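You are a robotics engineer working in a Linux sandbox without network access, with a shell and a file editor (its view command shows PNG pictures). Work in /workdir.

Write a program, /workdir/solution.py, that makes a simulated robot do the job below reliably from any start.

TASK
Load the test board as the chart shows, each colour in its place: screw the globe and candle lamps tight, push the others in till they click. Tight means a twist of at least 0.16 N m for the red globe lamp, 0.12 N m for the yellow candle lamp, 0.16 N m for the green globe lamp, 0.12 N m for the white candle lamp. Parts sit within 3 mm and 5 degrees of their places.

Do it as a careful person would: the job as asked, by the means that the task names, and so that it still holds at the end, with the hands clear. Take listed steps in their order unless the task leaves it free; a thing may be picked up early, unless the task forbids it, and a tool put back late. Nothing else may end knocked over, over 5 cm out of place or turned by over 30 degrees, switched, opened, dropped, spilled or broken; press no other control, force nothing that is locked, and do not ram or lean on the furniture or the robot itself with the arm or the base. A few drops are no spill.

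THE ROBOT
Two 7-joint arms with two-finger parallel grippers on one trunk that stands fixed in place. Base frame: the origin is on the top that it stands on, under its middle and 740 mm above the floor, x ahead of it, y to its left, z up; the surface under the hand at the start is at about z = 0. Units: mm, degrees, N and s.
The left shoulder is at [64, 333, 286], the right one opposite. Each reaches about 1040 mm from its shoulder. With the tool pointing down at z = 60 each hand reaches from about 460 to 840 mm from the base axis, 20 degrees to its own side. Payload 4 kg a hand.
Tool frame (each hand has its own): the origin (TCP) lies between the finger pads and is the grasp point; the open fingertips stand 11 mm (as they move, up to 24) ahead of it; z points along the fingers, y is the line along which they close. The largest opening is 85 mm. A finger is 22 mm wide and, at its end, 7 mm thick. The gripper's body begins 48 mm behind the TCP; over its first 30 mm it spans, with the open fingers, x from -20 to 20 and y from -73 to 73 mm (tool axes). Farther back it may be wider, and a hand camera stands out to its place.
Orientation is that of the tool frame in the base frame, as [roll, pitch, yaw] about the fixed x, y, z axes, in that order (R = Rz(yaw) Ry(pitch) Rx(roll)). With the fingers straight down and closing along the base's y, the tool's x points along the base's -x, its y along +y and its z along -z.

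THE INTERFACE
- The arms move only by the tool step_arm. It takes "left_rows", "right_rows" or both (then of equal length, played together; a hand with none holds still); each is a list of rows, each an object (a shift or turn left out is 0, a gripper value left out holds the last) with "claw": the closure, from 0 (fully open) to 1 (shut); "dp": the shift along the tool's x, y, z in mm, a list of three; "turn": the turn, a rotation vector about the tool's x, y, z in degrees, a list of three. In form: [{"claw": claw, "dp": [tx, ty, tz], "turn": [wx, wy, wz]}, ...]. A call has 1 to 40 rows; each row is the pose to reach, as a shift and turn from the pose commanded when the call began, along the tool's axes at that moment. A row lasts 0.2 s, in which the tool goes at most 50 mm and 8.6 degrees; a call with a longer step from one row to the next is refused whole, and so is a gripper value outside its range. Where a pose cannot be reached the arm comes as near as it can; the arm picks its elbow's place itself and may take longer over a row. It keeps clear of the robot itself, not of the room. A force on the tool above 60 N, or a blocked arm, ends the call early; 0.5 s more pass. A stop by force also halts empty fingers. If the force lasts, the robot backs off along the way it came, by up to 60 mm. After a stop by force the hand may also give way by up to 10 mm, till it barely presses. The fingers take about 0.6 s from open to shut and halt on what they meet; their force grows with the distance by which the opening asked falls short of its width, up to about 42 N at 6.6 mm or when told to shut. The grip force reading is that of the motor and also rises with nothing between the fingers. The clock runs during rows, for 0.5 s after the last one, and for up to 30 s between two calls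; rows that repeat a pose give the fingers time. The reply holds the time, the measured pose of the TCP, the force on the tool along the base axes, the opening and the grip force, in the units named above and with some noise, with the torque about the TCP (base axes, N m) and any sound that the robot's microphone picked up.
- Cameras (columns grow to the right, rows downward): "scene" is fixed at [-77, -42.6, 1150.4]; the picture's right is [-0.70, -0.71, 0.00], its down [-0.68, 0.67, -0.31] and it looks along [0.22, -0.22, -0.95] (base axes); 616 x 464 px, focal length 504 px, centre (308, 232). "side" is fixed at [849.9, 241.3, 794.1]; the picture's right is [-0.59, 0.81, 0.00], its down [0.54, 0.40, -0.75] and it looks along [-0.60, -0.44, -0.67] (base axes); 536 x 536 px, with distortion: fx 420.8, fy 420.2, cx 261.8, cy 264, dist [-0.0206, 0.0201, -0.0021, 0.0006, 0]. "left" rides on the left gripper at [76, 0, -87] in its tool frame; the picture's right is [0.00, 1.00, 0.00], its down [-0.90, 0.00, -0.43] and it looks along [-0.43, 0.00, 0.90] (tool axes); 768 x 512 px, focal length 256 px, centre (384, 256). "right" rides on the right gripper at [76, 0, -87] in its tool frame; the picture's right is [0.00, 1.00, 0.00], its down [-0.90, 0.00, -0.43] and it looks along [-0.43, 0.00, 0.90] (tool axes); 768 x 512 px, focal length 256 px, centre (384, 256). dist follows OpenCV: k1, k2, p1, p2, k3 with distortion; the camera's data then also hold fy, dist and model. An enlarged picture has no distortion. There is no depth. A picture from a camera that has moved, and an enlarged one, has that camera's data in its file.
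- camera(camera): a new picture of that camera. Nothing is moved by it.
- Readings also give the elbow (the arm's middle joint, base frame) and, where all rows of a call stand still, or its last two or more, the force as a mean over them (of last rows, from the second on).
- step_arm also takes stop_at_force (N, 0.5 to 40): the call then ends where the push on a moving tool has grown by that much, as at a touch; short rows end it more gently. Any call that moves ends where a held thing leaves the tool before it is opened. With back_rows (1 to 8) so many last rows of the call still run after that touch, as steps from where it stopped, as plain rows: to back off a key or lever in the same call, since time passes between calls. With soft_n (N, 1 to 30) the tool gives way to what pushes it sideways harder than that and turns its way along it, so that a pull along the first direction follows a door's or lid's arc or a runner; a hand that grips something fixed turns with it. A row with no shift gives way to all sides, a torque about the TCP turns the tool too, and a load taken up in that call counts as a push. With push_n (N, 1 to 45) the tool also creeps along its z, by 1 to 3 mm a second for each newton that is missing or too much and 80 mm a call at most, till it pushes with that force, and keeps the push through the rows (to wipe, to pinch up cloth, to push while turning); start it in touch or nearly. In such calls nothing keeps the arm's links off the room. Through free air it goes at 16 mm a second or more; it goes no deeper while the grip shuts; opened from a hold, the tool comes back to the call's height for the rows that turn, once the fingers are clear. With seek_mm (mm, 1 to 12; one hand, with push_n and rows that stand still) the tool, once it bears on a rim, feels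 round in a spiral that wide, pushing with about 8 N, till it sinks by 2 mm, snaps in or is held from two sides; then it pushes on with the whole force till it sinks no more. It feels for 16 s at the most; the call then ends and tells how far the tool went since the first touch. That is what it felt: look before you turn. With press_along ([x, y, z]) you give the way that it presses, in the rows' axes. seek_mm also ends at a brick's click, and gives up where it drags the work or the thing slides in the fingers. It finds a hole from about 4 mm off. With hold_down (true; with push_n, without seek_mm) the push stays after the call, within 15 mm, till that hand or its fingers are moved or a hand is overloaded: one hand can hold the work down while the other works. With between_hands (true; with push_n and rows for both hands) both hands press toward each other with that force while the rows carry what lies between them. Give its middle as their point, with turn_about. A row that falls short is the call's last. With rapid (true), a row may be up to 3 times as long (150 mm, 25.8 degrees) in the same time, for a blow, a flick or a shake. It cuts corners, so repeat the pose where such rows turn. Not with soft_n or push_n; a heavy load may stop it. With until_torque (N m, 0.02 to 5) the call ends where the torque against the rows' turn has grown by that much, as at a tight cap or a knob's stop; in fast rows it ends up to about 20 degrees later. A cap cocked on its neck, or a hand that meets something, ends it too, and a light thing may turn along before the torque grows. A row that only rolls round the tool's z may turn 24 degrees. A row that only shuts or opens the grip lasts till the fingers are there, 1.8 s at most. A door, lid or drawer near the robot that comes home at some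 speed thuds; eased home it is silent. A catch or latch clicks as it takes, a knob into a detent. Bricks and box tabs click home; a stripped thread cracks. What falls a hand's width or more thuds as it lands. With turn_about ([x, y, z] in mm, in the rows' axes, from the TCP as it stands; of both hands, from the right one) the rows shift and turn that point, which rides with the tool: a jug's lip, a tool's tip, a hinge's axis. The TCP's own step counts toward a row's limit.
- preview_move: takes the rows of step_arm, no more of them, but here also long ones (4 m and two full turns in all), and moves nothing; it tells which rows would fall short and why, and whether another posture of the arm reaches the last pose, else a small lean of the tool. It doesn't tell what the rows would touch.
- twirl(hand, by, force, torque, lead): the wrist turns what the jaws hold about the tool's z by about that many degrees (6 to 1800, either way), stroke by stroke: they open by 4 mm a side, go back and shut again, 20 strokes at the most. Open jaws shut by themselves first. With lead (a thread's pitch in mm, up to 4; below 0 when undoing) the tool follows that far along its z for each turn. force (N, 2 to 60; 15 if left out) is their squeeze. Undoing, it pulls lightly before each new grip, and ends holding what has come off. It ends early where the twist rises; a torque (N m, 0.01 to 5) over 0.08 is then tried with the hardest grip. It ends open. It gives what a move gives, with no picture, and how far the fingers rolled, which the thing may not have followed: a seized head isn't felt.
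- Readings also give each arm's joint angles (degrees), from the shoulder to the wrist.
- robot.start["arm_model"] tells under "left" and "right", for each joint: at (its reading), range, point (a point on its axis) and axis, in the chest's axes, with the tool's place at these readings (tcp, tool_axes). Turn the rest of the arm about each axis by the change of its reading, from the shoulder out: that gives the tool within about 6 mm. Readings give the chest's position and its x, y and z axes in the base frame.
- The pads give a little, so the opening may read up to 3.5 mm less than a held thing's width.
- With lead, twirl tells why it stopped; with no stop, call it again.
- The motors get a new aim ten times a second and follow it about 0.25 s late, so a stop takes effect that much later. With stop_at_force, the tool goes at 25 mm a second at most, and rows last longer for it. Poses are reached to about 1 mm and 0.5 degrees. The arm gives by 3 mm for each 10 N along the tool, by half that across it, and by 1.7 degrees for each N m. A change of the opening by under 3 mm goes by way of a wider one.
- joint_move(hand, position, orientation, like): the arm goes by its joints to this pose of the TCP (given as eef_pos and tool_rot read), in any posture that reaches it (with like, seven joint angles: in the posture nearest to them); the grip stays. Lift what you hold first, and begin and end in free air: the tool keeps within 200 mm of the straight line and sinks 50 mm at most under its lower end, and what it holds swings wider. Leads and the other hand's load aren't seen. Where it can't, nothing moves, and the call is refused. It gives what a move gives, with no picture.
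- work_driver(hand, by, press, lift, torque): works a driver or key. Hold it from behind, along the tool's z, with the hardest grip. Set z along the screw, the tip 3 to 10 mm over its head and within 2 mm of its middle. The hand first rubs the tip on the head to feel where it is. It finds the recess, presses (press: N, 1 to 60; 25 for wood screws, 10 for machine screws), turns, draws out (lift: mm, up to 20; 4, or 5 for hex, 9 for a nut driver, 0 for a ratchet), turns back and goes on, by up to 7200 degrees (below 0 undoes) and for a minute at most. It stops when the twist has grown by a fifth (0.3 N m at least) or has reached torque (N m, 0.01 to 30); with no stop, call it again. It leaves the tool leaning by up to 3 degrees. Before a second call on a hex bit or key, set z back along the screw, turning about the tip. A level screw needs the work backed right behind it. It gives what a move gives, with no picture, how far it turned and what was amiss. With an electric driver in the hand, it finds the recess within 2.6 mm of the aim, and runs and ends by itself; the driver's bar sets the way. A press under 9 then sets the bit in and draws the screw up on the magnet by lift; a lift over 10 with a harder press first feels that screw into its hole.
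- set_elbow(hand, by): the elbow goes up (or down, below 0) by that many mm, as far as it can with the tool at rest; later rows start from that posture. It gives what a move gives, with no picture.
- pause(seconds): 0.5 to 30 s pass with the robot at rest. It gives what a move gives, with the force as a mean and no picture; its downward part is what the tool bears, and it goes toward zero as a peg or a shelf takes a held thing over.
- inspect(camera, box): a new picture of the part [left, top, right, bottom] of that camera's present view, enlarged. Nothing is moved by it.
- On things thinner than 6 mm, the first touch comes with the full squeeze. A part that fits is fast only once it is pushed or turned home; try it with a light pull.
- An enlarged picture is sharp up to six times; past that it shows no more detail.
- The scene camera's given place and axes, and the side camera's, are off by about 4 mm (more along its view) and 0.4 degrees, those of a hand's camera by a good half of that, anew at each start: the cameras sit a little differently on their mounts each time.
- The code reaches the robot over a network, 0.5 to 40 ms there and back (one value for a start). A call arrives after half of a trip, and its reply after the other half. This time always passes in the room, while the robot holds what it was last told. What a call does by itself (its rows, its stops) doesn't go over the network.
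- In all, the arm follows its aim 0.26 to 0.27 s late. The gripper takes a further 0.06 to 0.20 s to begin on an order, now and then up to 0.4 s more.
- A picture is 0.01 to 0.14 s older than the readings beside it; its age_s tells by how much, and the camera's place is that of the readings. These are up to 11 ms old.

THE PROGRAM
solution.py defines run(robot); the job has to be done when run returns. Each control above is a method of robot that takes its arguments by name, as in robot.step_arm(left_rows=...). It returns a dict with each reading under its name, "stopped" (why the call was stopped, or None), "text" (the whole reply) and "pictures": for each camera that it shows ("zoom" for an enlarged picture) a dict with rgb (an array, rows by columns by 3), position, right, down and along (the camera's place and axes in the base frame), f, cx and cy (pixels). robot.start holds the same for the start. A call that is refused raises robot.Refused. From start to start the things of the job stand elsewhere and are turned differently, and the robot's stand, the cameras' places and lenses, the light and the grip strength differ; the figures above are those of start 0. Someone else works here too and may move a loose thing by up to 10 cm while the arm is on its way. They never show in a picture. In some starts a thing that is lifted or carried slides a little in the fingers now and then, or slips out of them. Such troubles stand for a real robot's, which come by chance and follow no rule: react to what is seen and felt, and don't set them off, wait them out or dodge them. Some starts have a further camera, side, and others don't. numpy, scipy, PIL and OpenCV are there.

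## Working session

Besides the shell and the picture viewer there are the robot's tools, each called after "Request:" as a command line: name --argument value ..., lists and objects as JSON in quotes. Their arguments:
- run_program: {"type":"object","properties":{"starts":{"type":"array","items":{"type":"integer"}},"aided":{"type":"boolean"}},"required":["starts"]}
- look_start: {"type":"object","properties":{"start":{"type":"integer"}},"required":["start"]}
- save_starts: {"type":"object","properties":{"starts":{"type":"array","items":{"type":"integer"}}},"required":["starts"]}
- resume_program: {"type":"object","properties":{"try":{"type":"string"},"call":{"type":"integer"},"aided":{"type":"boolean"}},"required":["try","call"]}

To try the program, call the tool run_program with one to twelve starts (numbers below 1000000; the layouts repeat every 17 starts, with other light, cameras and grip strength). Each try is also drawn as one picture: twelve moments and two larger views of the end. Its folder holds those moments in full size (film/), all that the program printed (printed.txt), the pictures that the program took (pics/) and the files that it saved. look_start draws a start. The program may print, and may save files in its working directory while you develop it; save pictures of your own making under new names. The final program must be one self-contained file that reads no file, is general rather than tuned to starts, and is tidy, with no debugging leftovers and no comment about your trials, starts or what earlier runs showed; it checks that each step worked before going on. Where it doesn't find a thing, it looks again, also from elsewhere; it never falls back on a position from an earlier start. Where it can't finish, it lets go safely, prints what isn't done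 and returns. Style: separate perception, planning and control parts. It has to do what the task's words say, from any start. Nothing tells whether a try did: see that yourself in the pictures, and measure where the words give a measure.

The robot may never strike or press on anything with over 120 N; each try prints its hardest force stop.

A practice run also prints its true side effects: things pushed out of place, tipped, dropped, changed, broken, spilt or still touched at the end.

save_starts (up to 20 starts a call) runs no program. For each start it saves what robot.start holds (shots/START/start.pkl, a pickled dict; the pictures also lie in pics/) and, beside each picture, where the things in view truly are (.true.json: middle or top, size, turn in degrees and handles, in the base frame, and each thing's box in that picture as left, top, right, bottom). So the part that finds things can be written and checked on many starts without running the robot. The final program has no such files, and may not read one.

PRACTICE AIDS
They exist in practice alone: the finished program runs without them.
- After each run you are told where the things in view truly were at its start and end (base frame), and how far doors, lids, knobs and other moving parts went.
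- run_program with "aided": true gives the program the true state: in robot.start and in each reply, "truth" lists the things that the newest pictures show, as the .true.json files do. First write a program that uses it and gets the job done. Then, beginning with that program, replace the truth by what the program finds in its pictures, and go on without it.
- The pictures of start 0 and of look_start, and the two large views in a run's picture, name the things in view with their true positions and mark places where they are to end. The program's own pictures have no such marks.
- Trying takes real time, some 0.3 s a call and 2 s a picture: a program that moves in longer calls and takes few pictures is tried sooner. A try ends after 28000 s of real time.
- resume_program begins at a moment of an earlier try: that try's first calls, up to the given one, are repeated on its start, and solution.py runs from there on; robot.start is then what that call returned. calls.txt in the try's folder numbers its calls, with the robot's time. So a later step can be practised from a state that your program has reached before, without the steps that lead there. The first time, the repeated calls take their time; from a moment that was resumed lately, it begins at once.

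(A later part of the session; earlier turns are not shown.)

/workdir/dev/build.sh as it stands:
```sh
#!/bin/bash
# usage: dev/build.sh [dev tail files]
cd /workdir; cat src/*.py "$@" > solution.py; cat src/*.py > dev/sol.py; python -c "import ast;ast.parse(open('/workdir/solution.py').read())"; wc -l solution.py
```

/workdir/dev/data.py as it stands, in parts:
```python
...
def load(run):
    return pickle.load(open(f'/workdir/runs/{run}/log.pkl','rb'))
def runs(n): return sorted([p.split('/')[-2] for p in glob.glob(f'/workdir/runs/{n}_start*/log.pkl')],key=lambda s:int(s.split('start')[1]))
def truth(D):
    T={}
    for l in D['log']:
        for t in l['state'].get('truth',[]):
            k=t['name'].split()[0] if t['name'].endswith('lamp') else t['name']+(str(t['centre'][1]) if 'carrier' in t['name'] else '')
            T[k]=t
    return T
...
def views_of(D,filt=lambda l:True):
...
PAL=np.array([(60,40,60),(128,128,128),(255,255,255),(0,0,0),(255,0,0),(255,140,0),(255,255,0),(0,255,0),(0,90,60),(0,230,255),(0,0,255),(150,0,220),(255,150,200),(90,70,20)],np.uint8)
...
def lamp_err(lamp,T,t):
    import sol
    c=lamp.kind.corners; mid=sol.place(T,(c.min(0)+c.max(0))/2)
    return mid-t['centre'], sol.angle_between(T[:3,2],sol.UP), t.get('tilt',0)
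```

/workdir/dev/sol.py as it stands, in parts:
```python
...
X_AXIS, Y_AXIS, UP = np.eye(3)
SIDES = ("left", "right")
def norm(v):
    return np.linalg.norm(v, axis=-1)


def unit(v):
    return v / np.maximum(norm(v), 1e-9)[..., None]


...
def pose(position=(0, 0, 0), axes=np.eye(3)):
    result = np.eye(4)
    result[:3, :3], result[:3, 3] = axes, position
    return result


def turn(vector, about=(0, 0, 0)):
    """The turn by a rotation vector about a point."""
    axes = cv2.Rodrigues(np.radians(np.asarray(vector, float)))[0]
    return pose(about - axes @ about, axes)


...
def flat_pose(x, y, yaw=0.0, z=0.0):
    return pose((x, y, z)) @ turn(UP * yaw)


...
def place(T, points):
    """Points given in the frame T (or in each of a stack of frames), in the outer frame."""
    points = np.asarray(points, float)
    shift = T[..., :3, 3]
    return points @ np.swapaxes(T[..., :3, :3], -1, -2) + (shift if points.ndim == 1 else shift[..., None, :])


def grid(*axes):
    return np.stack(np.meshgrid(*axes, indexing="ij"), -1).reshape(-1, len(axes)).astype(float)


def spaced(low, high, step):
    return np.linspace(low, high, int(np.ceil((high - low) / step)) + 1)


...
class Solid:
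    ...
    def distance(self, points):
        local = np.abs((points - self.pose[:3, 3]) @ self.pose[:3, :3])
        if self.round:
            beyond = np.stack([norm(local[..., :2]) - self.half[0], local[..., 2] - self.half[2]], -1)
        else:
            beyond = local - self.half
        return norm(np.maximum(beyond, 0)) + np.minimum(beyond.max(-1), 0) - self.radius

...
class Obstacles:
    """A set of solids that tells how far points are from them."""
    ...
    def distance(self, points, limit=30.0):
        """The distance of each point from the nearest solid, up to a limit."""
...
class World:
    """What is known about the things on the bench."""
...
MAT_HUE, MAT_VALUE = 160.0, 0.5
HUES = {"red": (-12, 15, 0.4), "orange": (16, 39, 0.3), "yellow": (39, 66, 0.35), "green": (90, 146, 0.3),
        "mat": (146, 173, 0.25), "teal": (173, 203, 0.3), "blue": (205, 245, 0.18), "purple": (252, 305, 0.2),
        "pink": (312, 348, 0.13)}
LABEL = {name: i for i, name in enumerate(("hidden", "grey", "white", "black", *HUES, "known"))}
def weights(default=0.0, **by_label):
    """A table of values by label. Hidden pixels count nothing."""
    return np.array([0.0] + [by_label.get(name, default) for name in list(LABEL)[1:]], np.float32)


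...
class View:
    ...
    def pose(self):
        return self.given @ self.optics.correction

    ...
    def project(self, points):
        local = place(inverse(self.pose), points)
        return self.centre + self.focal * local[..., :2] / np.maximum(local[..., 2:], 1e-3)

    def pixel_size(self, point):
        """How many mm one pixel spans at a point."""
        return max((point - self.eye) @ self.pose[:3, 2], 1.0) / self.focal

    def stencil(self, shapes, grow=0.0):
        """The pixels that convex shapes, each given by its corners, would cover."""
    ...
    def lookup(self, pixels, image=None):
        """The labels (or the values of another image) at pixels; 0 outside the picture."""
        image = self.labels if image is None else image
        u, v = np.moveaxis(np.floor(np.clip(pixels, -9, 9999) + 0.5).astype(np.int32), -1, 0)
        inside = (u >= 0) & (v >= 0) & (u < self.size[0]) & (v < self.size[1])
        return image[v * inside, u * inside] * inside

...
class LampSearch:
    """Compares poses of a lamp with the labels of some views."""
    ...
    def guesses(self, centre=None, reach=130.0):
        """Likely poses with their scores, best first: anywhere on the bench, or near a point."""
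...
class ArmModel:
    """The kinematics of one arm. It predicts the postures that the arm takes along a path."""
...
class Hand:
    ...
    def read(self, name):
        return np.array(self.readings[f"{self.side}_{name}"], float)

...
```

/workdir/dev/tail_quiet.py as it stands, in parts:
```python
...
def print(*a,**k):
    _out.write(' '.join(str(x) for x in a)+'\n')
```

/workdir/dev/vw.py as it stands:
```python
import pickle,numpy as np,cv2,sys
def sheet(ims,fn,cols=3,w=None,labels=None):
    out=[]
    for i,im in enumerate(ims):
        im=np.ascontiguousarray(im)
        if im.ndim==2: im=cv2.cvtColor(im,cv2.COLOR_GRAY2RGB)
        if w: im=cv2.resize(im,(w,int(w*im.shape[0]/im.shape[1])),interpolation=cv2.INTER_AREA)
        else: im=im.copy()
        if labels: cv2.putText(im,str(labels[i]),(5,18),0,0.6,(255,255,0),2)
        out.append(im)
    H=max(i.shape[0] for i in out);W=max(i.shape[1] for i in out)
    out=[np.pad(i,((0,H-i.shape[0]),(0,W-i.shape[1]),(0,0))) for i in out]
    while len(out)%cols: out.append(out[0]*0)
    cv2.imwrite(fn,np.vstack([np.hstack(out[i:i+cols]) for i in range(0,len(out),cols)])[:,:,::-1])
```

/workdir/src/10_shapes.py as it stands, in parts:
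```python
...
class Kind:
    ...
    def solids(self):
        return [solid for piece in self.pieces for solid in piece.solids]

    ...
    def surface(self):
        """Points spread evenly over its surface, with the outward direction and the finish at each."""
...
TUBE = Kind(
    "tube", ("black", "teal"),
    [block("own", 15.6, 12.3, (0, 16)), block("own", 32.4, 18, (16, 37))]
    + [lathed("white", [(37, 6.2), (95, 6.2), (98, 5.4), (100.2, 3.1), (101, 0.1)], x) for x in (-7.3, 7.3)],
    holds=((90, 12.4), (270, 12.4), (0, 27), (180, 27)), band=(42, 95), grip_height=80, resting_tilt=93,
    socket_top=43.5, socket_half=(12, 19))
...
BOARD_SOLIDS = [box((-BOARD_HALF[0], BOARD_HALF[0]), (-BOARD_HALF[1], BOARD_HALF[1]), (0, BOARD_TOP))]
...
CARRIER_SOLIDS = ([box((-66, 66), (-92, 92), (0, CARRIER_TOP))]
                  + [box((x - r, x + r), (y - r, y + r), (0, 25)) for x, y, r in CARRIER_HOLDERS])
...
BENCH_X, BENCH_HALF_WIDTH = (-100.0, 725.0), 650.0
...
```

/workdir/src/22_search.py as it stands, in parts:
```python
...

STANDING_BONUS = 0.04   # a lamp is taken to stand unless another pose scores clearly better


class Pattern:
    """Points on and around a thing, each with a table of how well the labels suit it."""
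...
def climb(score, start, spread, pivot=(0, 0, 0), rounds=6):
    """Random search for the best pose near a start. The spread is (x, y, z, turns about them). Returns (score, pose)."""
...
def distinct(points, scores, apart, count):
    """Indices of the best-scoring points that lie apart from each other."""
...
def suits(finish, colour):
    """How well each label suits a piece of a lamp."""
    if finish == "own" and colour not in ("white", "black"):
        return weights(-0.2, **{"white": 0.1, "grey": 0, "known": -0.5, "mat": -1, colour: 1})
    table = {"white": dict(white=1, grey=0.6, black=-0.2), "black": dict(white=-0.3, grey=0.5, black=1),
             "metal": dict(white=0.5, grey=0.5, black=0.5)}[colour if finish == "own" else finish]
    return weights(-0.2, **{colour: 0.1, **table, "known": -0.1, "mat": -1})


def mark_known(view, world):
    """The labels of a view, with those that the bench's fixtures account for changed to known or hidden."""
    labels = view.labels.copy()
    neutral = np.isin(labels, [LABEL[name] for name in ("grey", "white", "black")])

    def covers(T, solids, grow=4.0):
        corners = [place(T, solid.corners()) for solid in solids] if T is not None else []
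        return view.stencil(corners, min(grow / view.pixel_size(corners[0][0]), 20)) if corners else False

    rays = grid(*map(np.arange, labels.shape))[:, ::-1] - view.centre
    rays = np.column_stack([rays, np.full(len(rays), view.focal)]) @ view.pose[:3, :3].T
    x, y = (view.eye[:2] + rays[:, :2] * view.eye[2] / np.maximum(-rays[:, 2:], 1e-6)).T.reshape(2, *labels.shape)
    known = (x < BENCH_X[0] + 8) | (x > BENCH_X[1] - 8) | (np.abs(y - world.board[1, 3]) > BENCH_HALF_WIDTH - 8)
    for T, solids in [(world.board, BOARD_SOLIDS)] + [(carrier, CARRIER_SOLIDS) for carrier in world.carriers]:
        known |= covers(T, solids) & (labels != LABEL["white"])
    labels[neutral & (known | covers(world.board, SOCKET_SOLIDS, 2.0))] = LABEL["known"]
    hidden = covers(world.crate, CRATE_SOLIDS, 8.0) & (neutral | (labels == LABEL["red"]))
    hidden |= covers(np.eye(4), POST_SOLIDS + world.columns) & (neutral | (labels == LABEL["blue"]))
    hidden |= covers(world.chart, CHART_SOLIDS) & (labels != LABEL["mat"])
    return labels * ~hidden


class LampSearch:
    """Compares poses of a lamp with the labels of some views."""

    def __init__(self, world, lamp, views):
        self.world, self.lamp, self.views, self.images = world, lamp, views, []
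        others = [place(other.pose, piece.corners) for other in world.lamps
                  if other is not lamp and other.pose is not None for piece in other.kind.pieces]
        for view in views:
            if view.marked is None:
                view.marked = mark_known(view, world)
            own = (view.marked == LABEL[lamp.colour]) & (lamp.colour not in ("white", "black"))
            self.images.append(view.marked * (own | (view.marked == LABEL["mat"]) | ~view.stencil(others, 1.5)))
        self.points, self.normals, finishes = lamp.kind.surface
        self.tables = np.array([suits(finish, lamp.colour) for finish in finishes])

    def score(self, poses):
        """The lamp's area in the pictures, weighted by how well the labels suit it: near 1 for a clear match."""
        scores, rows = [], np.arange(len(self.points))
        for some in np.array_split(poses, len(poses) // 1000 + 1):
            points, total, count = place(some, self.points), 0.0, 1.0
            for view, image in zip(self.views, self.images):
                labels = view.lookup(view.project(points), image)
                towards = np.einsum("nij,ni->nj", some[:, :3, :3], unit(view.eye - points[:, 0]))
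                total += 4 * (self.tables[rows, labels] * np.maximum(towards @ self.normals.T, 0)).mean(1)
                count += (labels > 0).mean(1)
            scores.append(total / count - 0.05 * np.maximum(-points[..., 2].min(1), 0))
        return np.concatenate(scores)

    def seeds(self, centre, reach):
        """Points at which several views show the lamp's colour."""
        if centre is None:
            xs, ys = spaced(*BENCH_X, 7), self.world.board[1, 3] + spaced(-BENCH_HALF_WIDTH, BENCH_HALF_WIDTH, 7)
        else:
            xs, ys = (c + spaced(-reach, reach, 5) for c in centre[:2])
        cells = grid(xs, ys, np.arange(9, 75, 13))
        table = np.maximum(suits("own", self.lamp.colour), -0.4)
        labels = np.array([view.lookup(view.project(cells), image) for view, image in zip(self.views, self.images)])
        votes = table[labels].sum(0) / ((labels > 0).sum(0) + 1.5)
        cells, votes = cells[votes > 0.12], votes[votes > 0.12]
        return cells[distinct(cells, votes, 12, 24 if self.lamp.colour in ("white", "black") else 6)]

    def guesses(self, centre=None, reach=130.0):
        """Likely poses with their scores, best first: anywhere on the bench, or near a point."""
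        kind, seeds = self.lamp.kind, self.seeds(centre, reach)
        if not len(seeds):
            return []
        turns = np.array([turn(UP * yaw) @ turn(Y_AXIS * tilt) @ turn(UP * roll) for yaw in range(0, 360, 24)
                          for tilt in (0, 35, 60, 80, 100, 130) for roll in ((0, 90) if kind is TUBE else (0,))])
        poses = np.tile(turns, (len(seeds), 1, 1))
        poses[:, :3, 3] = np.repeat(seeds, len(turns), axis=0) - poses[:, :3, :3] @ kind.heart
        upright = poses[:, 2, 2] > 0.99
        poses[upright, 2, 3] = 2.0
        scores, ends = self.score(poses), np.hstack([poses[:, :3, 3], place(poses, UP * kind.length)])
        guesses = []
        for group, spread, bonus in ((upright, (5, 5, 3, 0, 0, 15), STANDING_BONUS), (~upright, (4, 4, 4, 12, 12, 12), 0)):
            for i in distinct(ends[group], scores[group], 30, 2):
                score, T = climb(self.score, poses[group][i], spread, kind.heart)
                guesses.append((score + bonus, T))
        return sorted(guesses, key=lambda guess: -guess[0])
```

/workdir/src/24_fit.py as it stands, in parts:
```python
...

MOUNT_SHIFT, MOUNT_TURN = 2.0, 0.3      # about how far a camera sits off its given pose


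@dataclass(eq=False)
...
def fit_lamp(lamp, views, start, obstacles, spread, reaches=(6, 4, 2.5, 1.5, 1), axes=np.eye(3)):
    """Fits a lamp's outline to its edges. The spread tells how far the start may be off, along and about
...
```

```bash
cd /workdir && cat > dev/p6.py <<'E'
from data import *
from sol import *
def setup(r):
    D=load(r); T=truth(D); V=views_of(D); w=World([ArmModel(D['start'],s).column for s in SIDES])
    w.board,w.chart,w.crate,w.carriers,cor=pickle.load(open(f'/workdir/runs/{r}/w.pkl','rb'))
    for v in V: v.optics.correction=cor[v.cam]
    return D,T,[v for v in V if v.tag in('s0','s1','s2','s3','s4')],w
def crops(V,c,imgs,lamp=None,P=None,n=5,R=75):
    o=[]
    VV=[(v,im) for v,im in zip(V,imgs) if v.lookup(v.project(np.array([c])))[0]>0]
    for v,im in sorted(VV,key=lambda a:a[0].pixel_size(c))[:n]:
        u=v.project(c); k=190/(2*R/v.pixel_size(c)); M=np.array([[k,0,95-k*u[0]],[0,k,95-k*u[1]]])
        a=cv2.warpAffine(v.rgb,M,(190,190),flags=cv2.INTER_CUBIC); b=cv2.warpAffine(PAL[im],M,(190,190),flags=cv2.INTER_NEAREST)
        if P is not None:
            for pc in lamp.kind.pieces:
                h=cv2.convexHull((((v.project(place(P,pc.corners))-u)*k+95)*16).astype(np.int32)); cv2.polylines(b,[h],True,(255,0,255),1,cv2.LINE_AA,4)
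        o+=[a,b]
    return o+[np.zeros((190,190,3),np.uint8)]*(2*n-len(o))
if __name__=='__main__':
    ims=[]
    for a in sys.argv[1:]:
        r,col=a.split(':'); D,T,V,w=setup('009_start'+r)
        for l in w.lamps:
            if l.colour!=col and not T[l.colour].get('tilt'): l.pose=flat_pose(*T[l.colour]['centre'][:2],T[l.colour]['yaw'],T[l.colour]['foot_top_z'][0])
        lamp=[l for l in w.lamps if l.colour==col][0]; S=LampSearch(w,lamp,V); g=S.guesses(); c=np.array(T[col]['centre'])
        print(a,[(round(s,2),place(P,lamp.kind.heart).round()) for s,P in g],c)
        ims+=crops(V,c,S.images,lamp,g[0][1])
        h=place(g[0][1],lamp.kind.heart)
        if norm(h-c)>50: ims+=crops(V,h,S.images,lamp,g[0][1])
    sheet(ims,'/workdir/v/a.png',10)
E
cd dev; python p6.py 9:white 14:white 15:black 16:teal 3:green 9:red 16:blue
```

```text
9:white [(np.float64(0.34), array([302.,  96.,  18.])), (np.float64(0.34), array([301.,  98.,  19.])), (np.float64(0.31), array([ 238., -618.,   56.])), (np.float64(0.16), array([308., 108.,  56.]))] [ 238. -618.   47.]
14:white [(np.float64(0.59), array([286., 398.,  18.])), (np.float64(0.52), array([426.,  76.,  57.])), (np.float64(0.52), array([295., 398.,  18.])), (np.float64(0.3), array([299., 412.,  55.]))] [426.  76.  47.]
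15:black [(np.float64(0.1), array([374., 293.,  29.])), (np.float64(0.1), array([ 118., -545.,   78.])), (np.float64(0.03), array([-69., -24.,  28.])), (np.float64(-0.04), array([  91., -576.,   35.]))] [313. 351.  57.]
16:teal [(np.float64(0.24), array([ 234., -280.,   32.])), (np.float64(0.01), array([ 283., -362.,   38.])), (np.float64(-0.0), array([ 277., -370.,   35.])), (np.float64(-0.03), array([ 284., -362.,   25.]))] [ 234. -279.   51.]
3:green [(np.float64(0.48), array([265., 429.,  26.])), (np.float64(0.46), array([267., 430.,  30.])), (np.float64(0.24), array([273., 437.,  64.])), (np.float64(0.2), array([270., 429.,  64.]))] [271. 442.  22.]
9:red [(np.float64(0.57), array([ 338., -333.,   36.])), (np.float64(0.52), array([ 337., -337.,   42.])), (np.float64(0.41), array([ 338., -334.,   64.])), (np.float64(0.4), array([ 337., -336.,   64.]))] [ 337. -347.   36.]
16:blue [(np.float64(0.19), array([ 282., -367.,   27.])), (np.float64(0.19), array([ 281., -366.,   28.])), (np.float64(-0.13), array([ 291., -359.,   43.])), (np.float64(-0.56), array([133., 361.,  44.]))] [ 288. -355.   17.]
```

View /workdir/v/a.png

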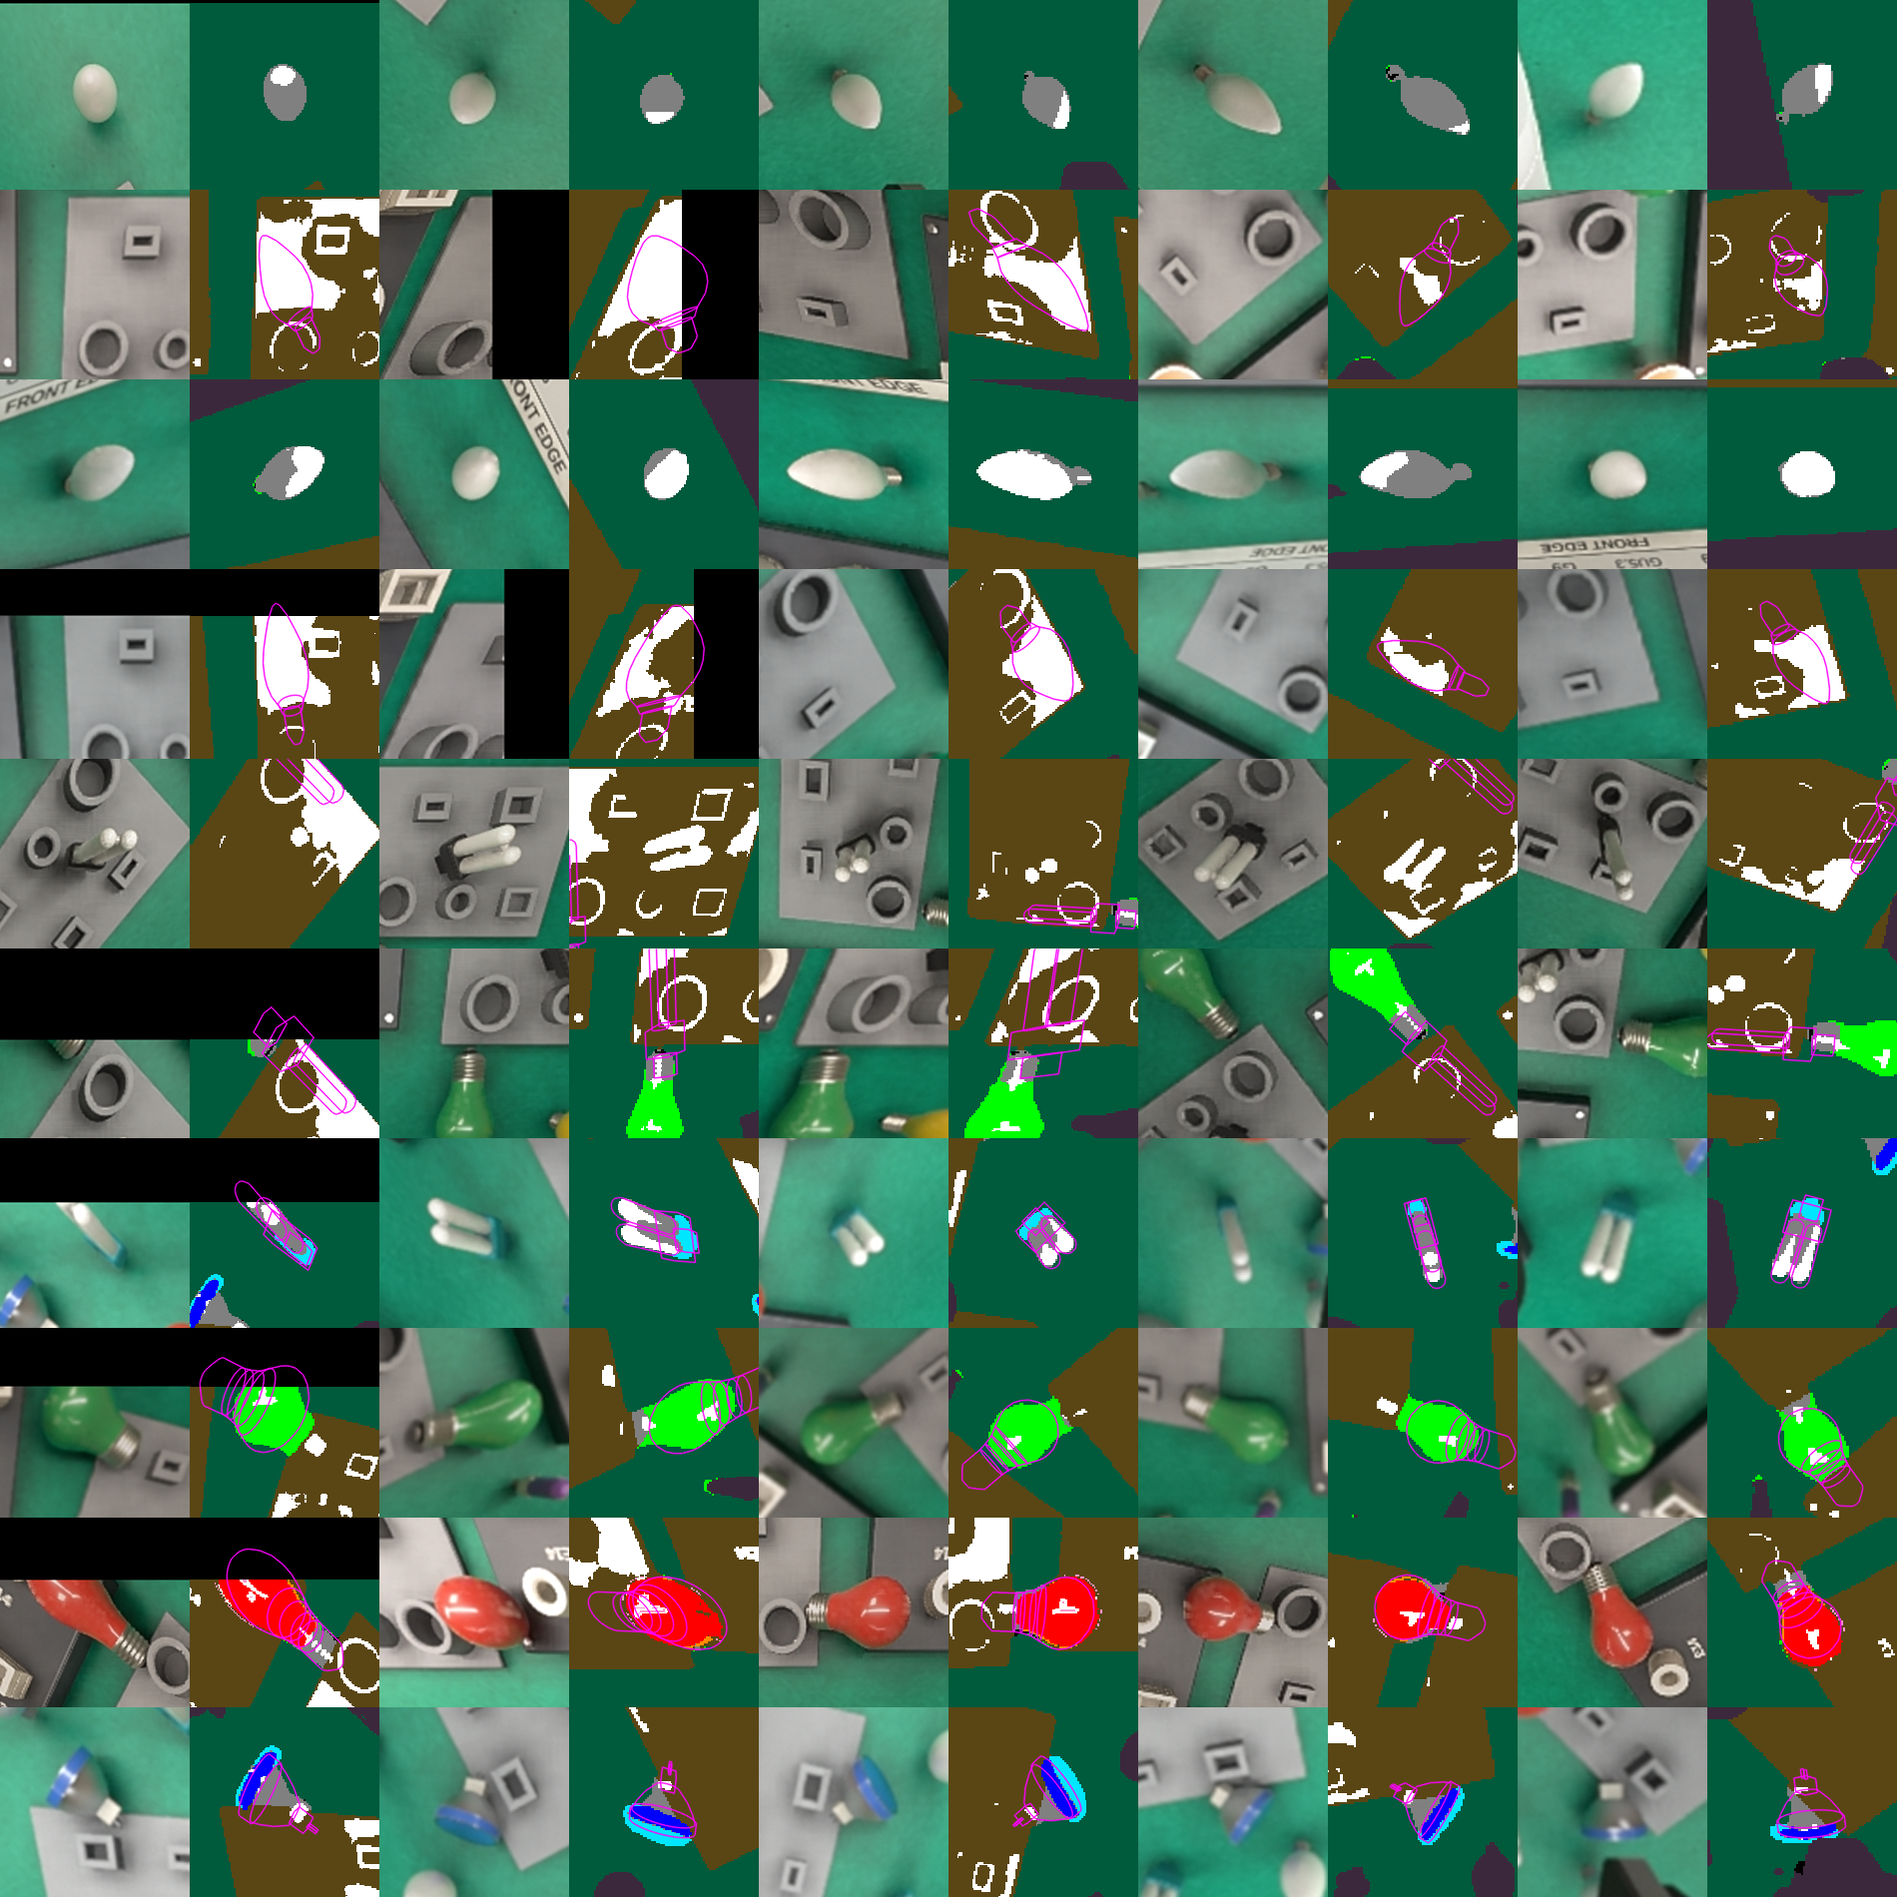

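```bash
cd /workdir && python - <<'E'
s=open('src/22_search.py').read()
s=s.replace('''    if finish == "own" and colour not in ("white", "black"):
        return weights(-0.2, **{"white": 0.1, "grey": 0, "known": -0.5, "mat": -1, colour: 1})
''','''    if finish == "own" and colour in HUES:
        low, high = sorted((HUES[colour][0], MAT_HUE))
        blends = {name: 0.3 for name, hues in HUES.items() if low < hues[0] < high}
        return weights(-0.2, **{**blends, "white": 0.1, "grey": 0, "known": -0.5, "mat": -1, colour: 1})
''')
s=s.replace('''    for T, solids in [(world.board, BOARD_SOLIDS)] + [(carrier, CARRIER_SOLIDS) for carrier in world.carriers]:
        known |= covers(T, solids) & (labels != LABEL["white"])
''','''    known |= covers(world.board, BOARD_SOLIDS) & (labels != LABEL["white"])
    for carrier in world.carriers:
        known |= covers(carrier, CARRIER_SOLIDS) & (labels == LABEL["grey"])
''')
a=s.index('class LampSearch')
s=s[:a]
open('src/22_search.py','w').write(s)
open('src/26_lamps.py','w').write('''class LampSearch:
    """Finds the pose of a lamp in some views: coarsely by their labels, then finely by their edges."""

    def __init__(self, world, lamp, views):
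        self.world, self.lamp, self.kind, self.images = world, lamp, lamp.kind, {}
        others = [place(other.pose, piece.corners) for other in world.lamps
                  if other is not lamp and other.pose is not None for piece in other.kind.pieces]
        for view in views:
            if view.marked is None:
                view.marked = mark_known(view, world)
            self.images[view] = view.marked * ((view.marked == LABEL["mat"]) | ~view.stencil(others, 2.0))
        self.obstacles = Obstacles(world.solids(without=[lamp]) + world.columns)
        self.tables = np.array([suits(finish, lamp.colour) for finish in self.kind.surface[2]])

    def best_views(self, point, count=6):
        views = [view for view, image in self.images.items() if view.lookup(view.project(point[None]), image)[0]]
        return sorted(views, key=lambda view: view.pixel_size(point))[:count]

    def match(self, poses, views):
        """The lamp's area in the pictures, weighted by how well the labels suit it."""
        points, normals, _ = self.kind.surface
        points, total, count = place(poses, points), 0.0, 1.0
        for view in views:
            labels = view.lookup(view.project(points), self.images[view])
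            towards = np.einsum("nij,ni->nj", poses[:, :3, :3], unit(view.eye - points[:, 0]))
            total += 4 * (self.tables[np.arange(len(normals)), labels] * np.maximum(towards @ normals.T, 0)).mean(1)
            count += (labels > 0).mean(1)
        return total / count - 0.05 * np.maximum(-points[..., 2].min(1), 0)

    def seeds(self, centre, reach):
        """Points at which several views show the lamp's colour."""
        if centre is None:
            xs, ys = spaced(*BENCH_X, 7), self.world.board[1, 3] + spaced(-BENCH_HALF_WIDTH, BENCH_HALF_WIDTH, 7)
        else:
            xs, ys = (c + spaced(-reach, reach, 5) for c in centre[:2])
        cells = grid(xs, ys, np.arange(9, 90, 13))
        table = np.maximum(suits("own", self.lamp.colour), -0.4)
        labels = np.array([view.lookup(view.project(cells), image) for view, image in self.images.items()])
        votes = table[labels].sum(0) / ((labels > 0).sum(0) + 1.5)
        cells, votes = cells[votes > 0.12], votes[votes > 0.12]
        return cells[distinct(cells, votes, 15, 6 if self.lamp.colour in HUES else 30)]

    def guesses(self, seeds):
        """A few likely standing poses and a few likely other ones, with the lamp's heart near a seed."""
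        rolls = (0, 90) if self.kind is TUBE else (0,)
        turns = np.array([turn(UP * yaw) @ turn(Y_AXIS * tilt) @ turn(UP * roll)
                          for tilt in (0, 35, 60, 80, 100, 125) for yaw in range(0, 360, 24) for roll in rolls])
        poses = np.tile(turns, (len(seeds), 1, 1, 1))
        poses[..., :3, 3] = seeds[:, None] - turns[:, :3, :3] @ self.kind.heart
        poses[:, turns[:, 2, 2] > 0.99, 2, 3] = 2.0
        poses[..., 2, 3] -= np.minimum(place(poses, self.kind.surface[0])[..., 2].min(-1), 0)
        scores = np.concatenate([self.match(some, self.best_views(seed) or self.images) for seed, some in zip(seeds, poses)])
        poses = poses.reshape(-1, 4, 4)
        ends, standing = np.hstack([poses[:, :3, 3], place(poses, UP * self.kind.length)]), poses[:, 2, 2] > 0.99
        return [poses[group][i] for group, count in ((standing, 3), (~standing, 5))
                for i in distinct(ends[group], scores[group], 0.5 * self.kind.length, count)]

    def refine(self, guess):
        """Returns (merit, pose) for the best pose near a guess. The merit of a true pose is about 1."""
        views, leans = self.best_views(place(guess, self.kind.heart)), guess[2, 2] < 0.99
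        if len(views) < 2:
            return 0.0, guess
        T = climb(lambda poses: self.match(poses, views), guess, (4, 4, 3, 10 * leans, 10 * leans, 12),
                  self.kind.heart, rounds=4)[1]
        fit, T = fit_lamp(self.lamp, views, T, self.obstacles, (5, 5, 5, 15 * leans, 15 * leans, 15))
        points = place(T, self.kind.surface[0])
        gap = min(self.obstacles.distance(points).min(), points[:, 2].min())
        unlikely = 0.03 * max(-4 - gap, gap - 5, 0) + 0.06 * leans + 0.3 / len(views)
        return fit + 0.7 * self.match(T[None], views)[0] - unlikely, T

    def find(self, centre=None, reach=130.0):
        """Returns (merit, pose) for the best pose anywhere on the bench, or near a point."""
        best, seeds = (0.0, None), self.seeds(centre, reach)
        for guess in self.guesses(seeds) if len(seeds) else ():
            best = max(best, self.refine(guess), key=lambda result: result[0])
            if best[0] > CERTAIN:
                break
        return best


''')
s=open('src/22_search.py').read()
s=s.replace("STANDING_BONUS = 0.04   # a lamp is taken to stand unless another pose scores clearly better\n\n\n","")
open('src/22_search.py','w').write(s)
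s=open('src/24_fit.py').read()
s=s.replace("MOUNT_SHIFT, MOUNT_TURN = 2.0, 0.3      # about how far a camera sits off its given pose\n","MOUNT_SHIFT, MOUNT_TURN = 2.0, 0.3      # about how far a camera sits off its given pose\nLIKELY, CERTAIN = 0.45, 9.0             # merits from which a lamp counts as found\n")
open('src/24_fit.py','w').write(s)
E
cat > dev/p5.py <<'E'
from p6 import *
np.set_printoptions(precision=0,suppress=True,linewidth=200)
for r in (runs('009') if len(sys.argv)<2 else ['009_start'+a for a in sys.argv[1:]]):
    D,T,V,w=setup(r); t=time.time(); o=''
    for lamp in sorted(w.lamps,key=lambda l:(l.colour=='white',l.colour=='black')):
        S=LampSearch(w,lamp,V); sd=S.seeds(None,0); g=sorted([S.refine(x) for x in S.guesses(sd)],key=lambda a:-a[0]) if len(sd) else []
        if not g: o+=f' {lamp.colour} NONE'; continue
        lamp.pose=g[0][1]; e,tl,tt=lamp_err(lamp,lamp.pose,T[lamp.colour])
        far=[s for s,P in g if norm(P[:3,3]-lamp.pose[:3,3])>15]
        o+=f" {lamp.colour[:3]} {g[0][0]:.2f}"+(f"/{far[0]:.2f}" if far else '')+(f" [{e} tilt {tl:.0f}/{tt}]" if norm(e)>3 or tt or tl>1 else '')
    print(r[4:],'%.0fs'%(time.time()-t),o,flush=True)
E
cat > dev/two.sh <<'E'
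#!/bin/bash
cd /workdir; dev/build.sh >/dev/null; cd dev; export OMP_NUM_THREADS=1 OPENBLAS_NUM_THREADS=1
s=$1; shift; a=(); b=(); i=0; for x in "$@"; do if ((i%2)); then b+=($x); else a+=($x); fi; i=$((i+1)); done
python $s "${a[@]}" > ../v/o1.txt 2>&1 & python $s "${b[@]}" > ../v/o2.txt 2>&1; wait; cat ../v/o1.txt ../v/o2.txt
E
chmod +x dev/two.sh; dev/two.sh p5.py 1 3 4 5 6 8 9 11 12 14 15 16
```

```text
start1 30s  blu 0.88/0.66 ora 0.90 pin 1.08/0.53 [[-0.  0. -0.] tilt 53/56] pur 0.72/-0.01 yel 0.99/0.49 red 0.93/0.73 gre 0.67/0.47 tea 0.48/0.00 bla 0.74/0.10 whi 0.83/0.17
start4 24s  blu 0.88 ora 0.81/0.70 pin 0.72/0.53 pur 0.76/-0.08 yel 0.94 red 0.93/0.45 gre 0.59/0.35 tea 0.52/0.00 bla 0.67/0.19 whi 1.14/0.75 [[-1.  1.  0.] tilt 95/96]
start6 25s  blu 0.73/0.65 [[ 3. -0.  1.] tilt 11/0] ora 0.98/0.92 pin 0.84/0.58 pur 0.78/0.15 yel 0.96/0.40 red 1.01/0.57 gre 0.72/0.52 tea 0.58/0.00 bla 0.59/0.13 whi 0.78/0.06
start9 23s  blu 0.90/0.70 ora 0.88/0.75 pin 0.86/0.55 pur 0.79/-0.14 yel 0.94 red 0.97/0.46 [[-0. -0. -0.] tilt 59/58] gre 0.76/0.56 tea 0.53/0.00 bla 0.63/0.05 whi 0.88/0.12
start12 27s  blu 0.92/0.71 ora 0.75/0.74 pin 0.76/0.37 pur 0.54/0.01 yel 0.83/-0.13 red 0.90/0.73 [[1. 1. 1.] tilt 77/78] gre 0.57/0.48 tea 0.52/0.00 bla 0.64/0.02 whi 0.83/0.19
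start15 26s  blu 0.75/0.69 [[ 5. -2.  0.] tilt 9/0] ora 0.82/0.56 pin 0.78/-0.03 pur 0.73/0.17 yel 0.94/0.50 red 0.88/0.86 gre 0.86/0.23 [[ 1. -1.  0.] tilt 78/78] tea 0.56/0.00 bla 0.58/0.13 whi 0.92/0.28
start3 28s  blu 1.07/0.92 [[1. 1. 3.] tilt 0/0] ora 0.83/0.70 pin 0.67/-0.70 pur 0.53/-0.17 yel 0.86/0.40 red 0.85/0.67 gre 0.71/0.38 [[-0. -1. -2.] tilt 76/84] tea 0.47/0.00 bla 0.63/0.00 whi 0.80/-0.22
start5 28s  blu 0.90/0.70 ora 0.89/0.85 pin 0.67/0.29 pur 0.75/-0.09 yel 1.01/0.19 red 0.99/0.80 gre 0.73/0.57 tea 0.52/0.12 bla 0.73/0.11 [[ 0. -1.  1.] tilt 93/93] whi 0.90/0.00
start8 25s  blu 0.75/0.57 ora 0.85/0.77 pin 0.70/0.33 pur 0.78/0.02 yel 0.95/0.28 red 0.88/0.64 gre 0.84/0.67 tea 0.35/0.00 [[-1. -5. -1.] tilt 0/0] bla 0.55/0.00 whi 0.87/0.30
start11 29s  blu 0.73/-0.03 ora 0.80/0.63 pin 0.77/0.58 pur 0.79/0.58 yel 1.02/0.07 red 0.96/0.77 gre 0.70/0.57 tea 0.86/0.34 [[ 1. -1.  5.] tilt 99/93] bla 0.76/0.15 whi 0.94/0.04
start14 28s  blu 0.86/0.69 ora 0.97 [[-0.  1. -1.] tilt 2/0] pin 0.80/0.50 pur 0.68/0.08 yel 0.92 [[-1. -0.  3.] tilt 1/0] red 0.91/0.73 gre 0.62/0.42 tea 0.48/0.00 bla 0.55/0.11 [[ 3. -3. 10.] tilt 91/93] whi 0.96/0.29
start16 30s  blu 0.49/-0.05 [[-1.  1.  1.] tilt 69/69] ora 0.82/0.71 pin 0.67/0.63 pur 0.82 yel 0.85/0.44 red 0.89/0.74 gre 0.76/0.61 tea 0.36/0.00 bla 0.27/0.07 [[-6. -1. -0.] tilt 0/0] whi 0.73/0.20
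```

```bash
cd /workdir && ls runs; grep -l twirl runs/*/calls.txt; for r in runs/00[2-7]*; do echo == $r; wc -l $r/calls.txt $r/printed.txt | head -2; done; cat dev/xlib.py; grep -h -i "twirl" runs/*/calls.txt | head -5
```

```text
002_start0
004_start0
005_start0
006_start0
007_start0
008_start1
008_start3
008_start5
008_start6
009_start1
009_start11
009_start12
009_start14
009_start15
009_start16
009_start3
009_start4
009_start5
009_start6
009_start8
009_start9
runs/006_start0/calls.txt
runs/007_start0/calls.txt
== runs/002_start0
    8 runs/002_start0/calls.txt
   31 runs/002_start0/printed.txt
== runs/004_start0
  77 runs/004_start0/calls.txt
  37 runs/004_start0/printed.txt
== runs/005_start0
  116 runs/005_start0/calls.txt
   81 runs/005_start0/printed.txt
== runs/006_start0
  248 runs/006_start0/calls.txt
  261 runs/006_start0/printed.txt
== runs/007_start0
  354 runs/007_start0/calls.txt
  163 runs/007_start0/printed.txt
import numpy as np, pickle, time, os
from scipy.spatial.transform import Rotation as Rot
def rpy(a): return Rot.from_euler('xyz',a,degrees=True).as_matrix()
DOWN=rpy([180,0,180])
def Rz(a): return Rot.from_euler('z',a,degrees=True).as_matrix()
def Ry(a): return Rot.from_euler('y',a,degrees=True).as_matrix()
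def Rx(a): return Rot.from_euler('x',a,degrees=True).as_matrix()
class X:
    def __init__(s,robot):
        s.r=robot; s.last=dict(robot.start); s.log=[]
    def pose(s,h): return np.array(s.last[h+'_eef_pos'],float), rpy(s.last[h+'_tool_rot'])
    def call(s,name,**k):
        t=time.time(); o=getattr(s.r,name)(**k); s.last.update(o); s.o=o; s.dt=time.time()-t
        return o
    def rows(s,h,p,R,v=40,w=8,claw=None):
        p0,R0=s.pose(h); dp=R0.T@(np.array(p,float)-p0); rv=Rot.from_matrix(R0.T@R).as_rotvec(degrees=True)
        n=int(max(1,np.ceil(np.linalg.norm(dp)/v),np.ceil(np.linalg.norm(rv)/w)))
        rows=[dict(dp=list(dp*i/n),turn=list(rv*i/n)) for i in range(1,n+1)]
        if claw is not None:
            for r in rows: r['claw']=claw
        return rows
    def go(s,h,p,R=None,v=40,w=8,claw=None,**k):
        if R is None: R=s.pose(h)[1]
        o=s.call('step_arm',**{h+'_rows':s.rows(h,p,R,v,w,claw)},**k)
        q,Q=s.pose(h)
        print('go',h,np.round(p,1),'err',np.round(q-p,1),round(np.degrees(Rot.from_matrix(R.T@Q).magnitude()),2),o['stopped'],'t',o['t'],'J',o[h+'_joint angles'],'F',o[h+'_contact_force'],'pics',list(o.get('pictures',{})),round(s.dt,2))
        return o
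    def pic(s,cam,box=None,tag=''):
        o=s.call('camera',camera=cam) if box is None else s.call('inspect',camera=cam,box=box)
        p=list(o['pictures'].values())[0]
        s.log.append(dict(tag=tag,cam=cam,box=box,pic=p,state={k:v for k,v in s.last.items() if k not in('pictures','arm_model')}))
        return p
    def save(s,name='log.pkl'): pickle.dump(s.log,open(name,'wb'))
def proj(p,X):
    d=np.atleast_2d(X)-p['position']; z=d@p['along']
    return np.c_[p['cx']+p['f']*(d@p['right'])/z,p['cy']+p['f']*(d@p['down'])/z]
def zoom(x,h,P,k,tag):
    pos,R=x.pose(h)
    cam=dict(position=pos+R@[76,0,-87],right=R@[0,1,0],down=R@[-.9026,0,-.4304],along=R@[-.4304,0,.9026],f=256,cx=384,cy=256)
    u,v=proj(cam,np.array(P,float))[0]; w=384/k; hh=256/k
    u=np.clip(u,w,768-w); v=np.clip(v,hh,512-hh)
    return x.pic(h,[int(u-w),int(v-hh),int(u+w),int(v+hh)],tag)
def show(x,h,tag=''):
    o=x.last
    print(tag,'t',o['t'],'p',o[h+'_eef_pos'],o[h+'_tool_rot'],'w',o[h+'_width'],'g',o[h+'_grasp_force'],'F',o[h+'_contact_force'],'T',o[h+'_torque'],'stop',x.o['stopped'],{k:v for k,v in x.o.items() if not k.startswith(('left_','right_','chest','truth','pictures','text','left joints','right joints')) and k not in('t','stopped')},round(x.dt,1))
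def claw(x,h,c,n=1): 
    x.call('step_arm',**{h+'_rows':[dict(claw=c)]*n}); show(x,h,'claw%.2f'%c)
def touch(x,h,dz,f=3,v=2,tag='touch',**k):
    p,R=x.pose(h); x.call('step_arm',**{h+'_rows':x.rows(h,p+[0,0,-dz],R,v=v)},stop_at_force=f,**k); show(x,h,tag)
def fine(x,h,p,R):
    x.go(h,p,R); x.call('pause',seconds=.5)
    if np.linalg.norm(x.pose(h)[0]-p)>.4: x.go(h,p,R)
def tr(x,n):
    x.pic('scene'); t=[t for t in x.last['truth'] if t['name'].startswith(n)]; print('TRUTH',[(a['centre'],a['yaw'],a['tilt'],a['foot_top_z']) for a in t])
210 304.8 s twirl
212 306.9 s twirl
242 409.5 s twirl
244 448.5 s twirl
210 304.4 s twirl
```

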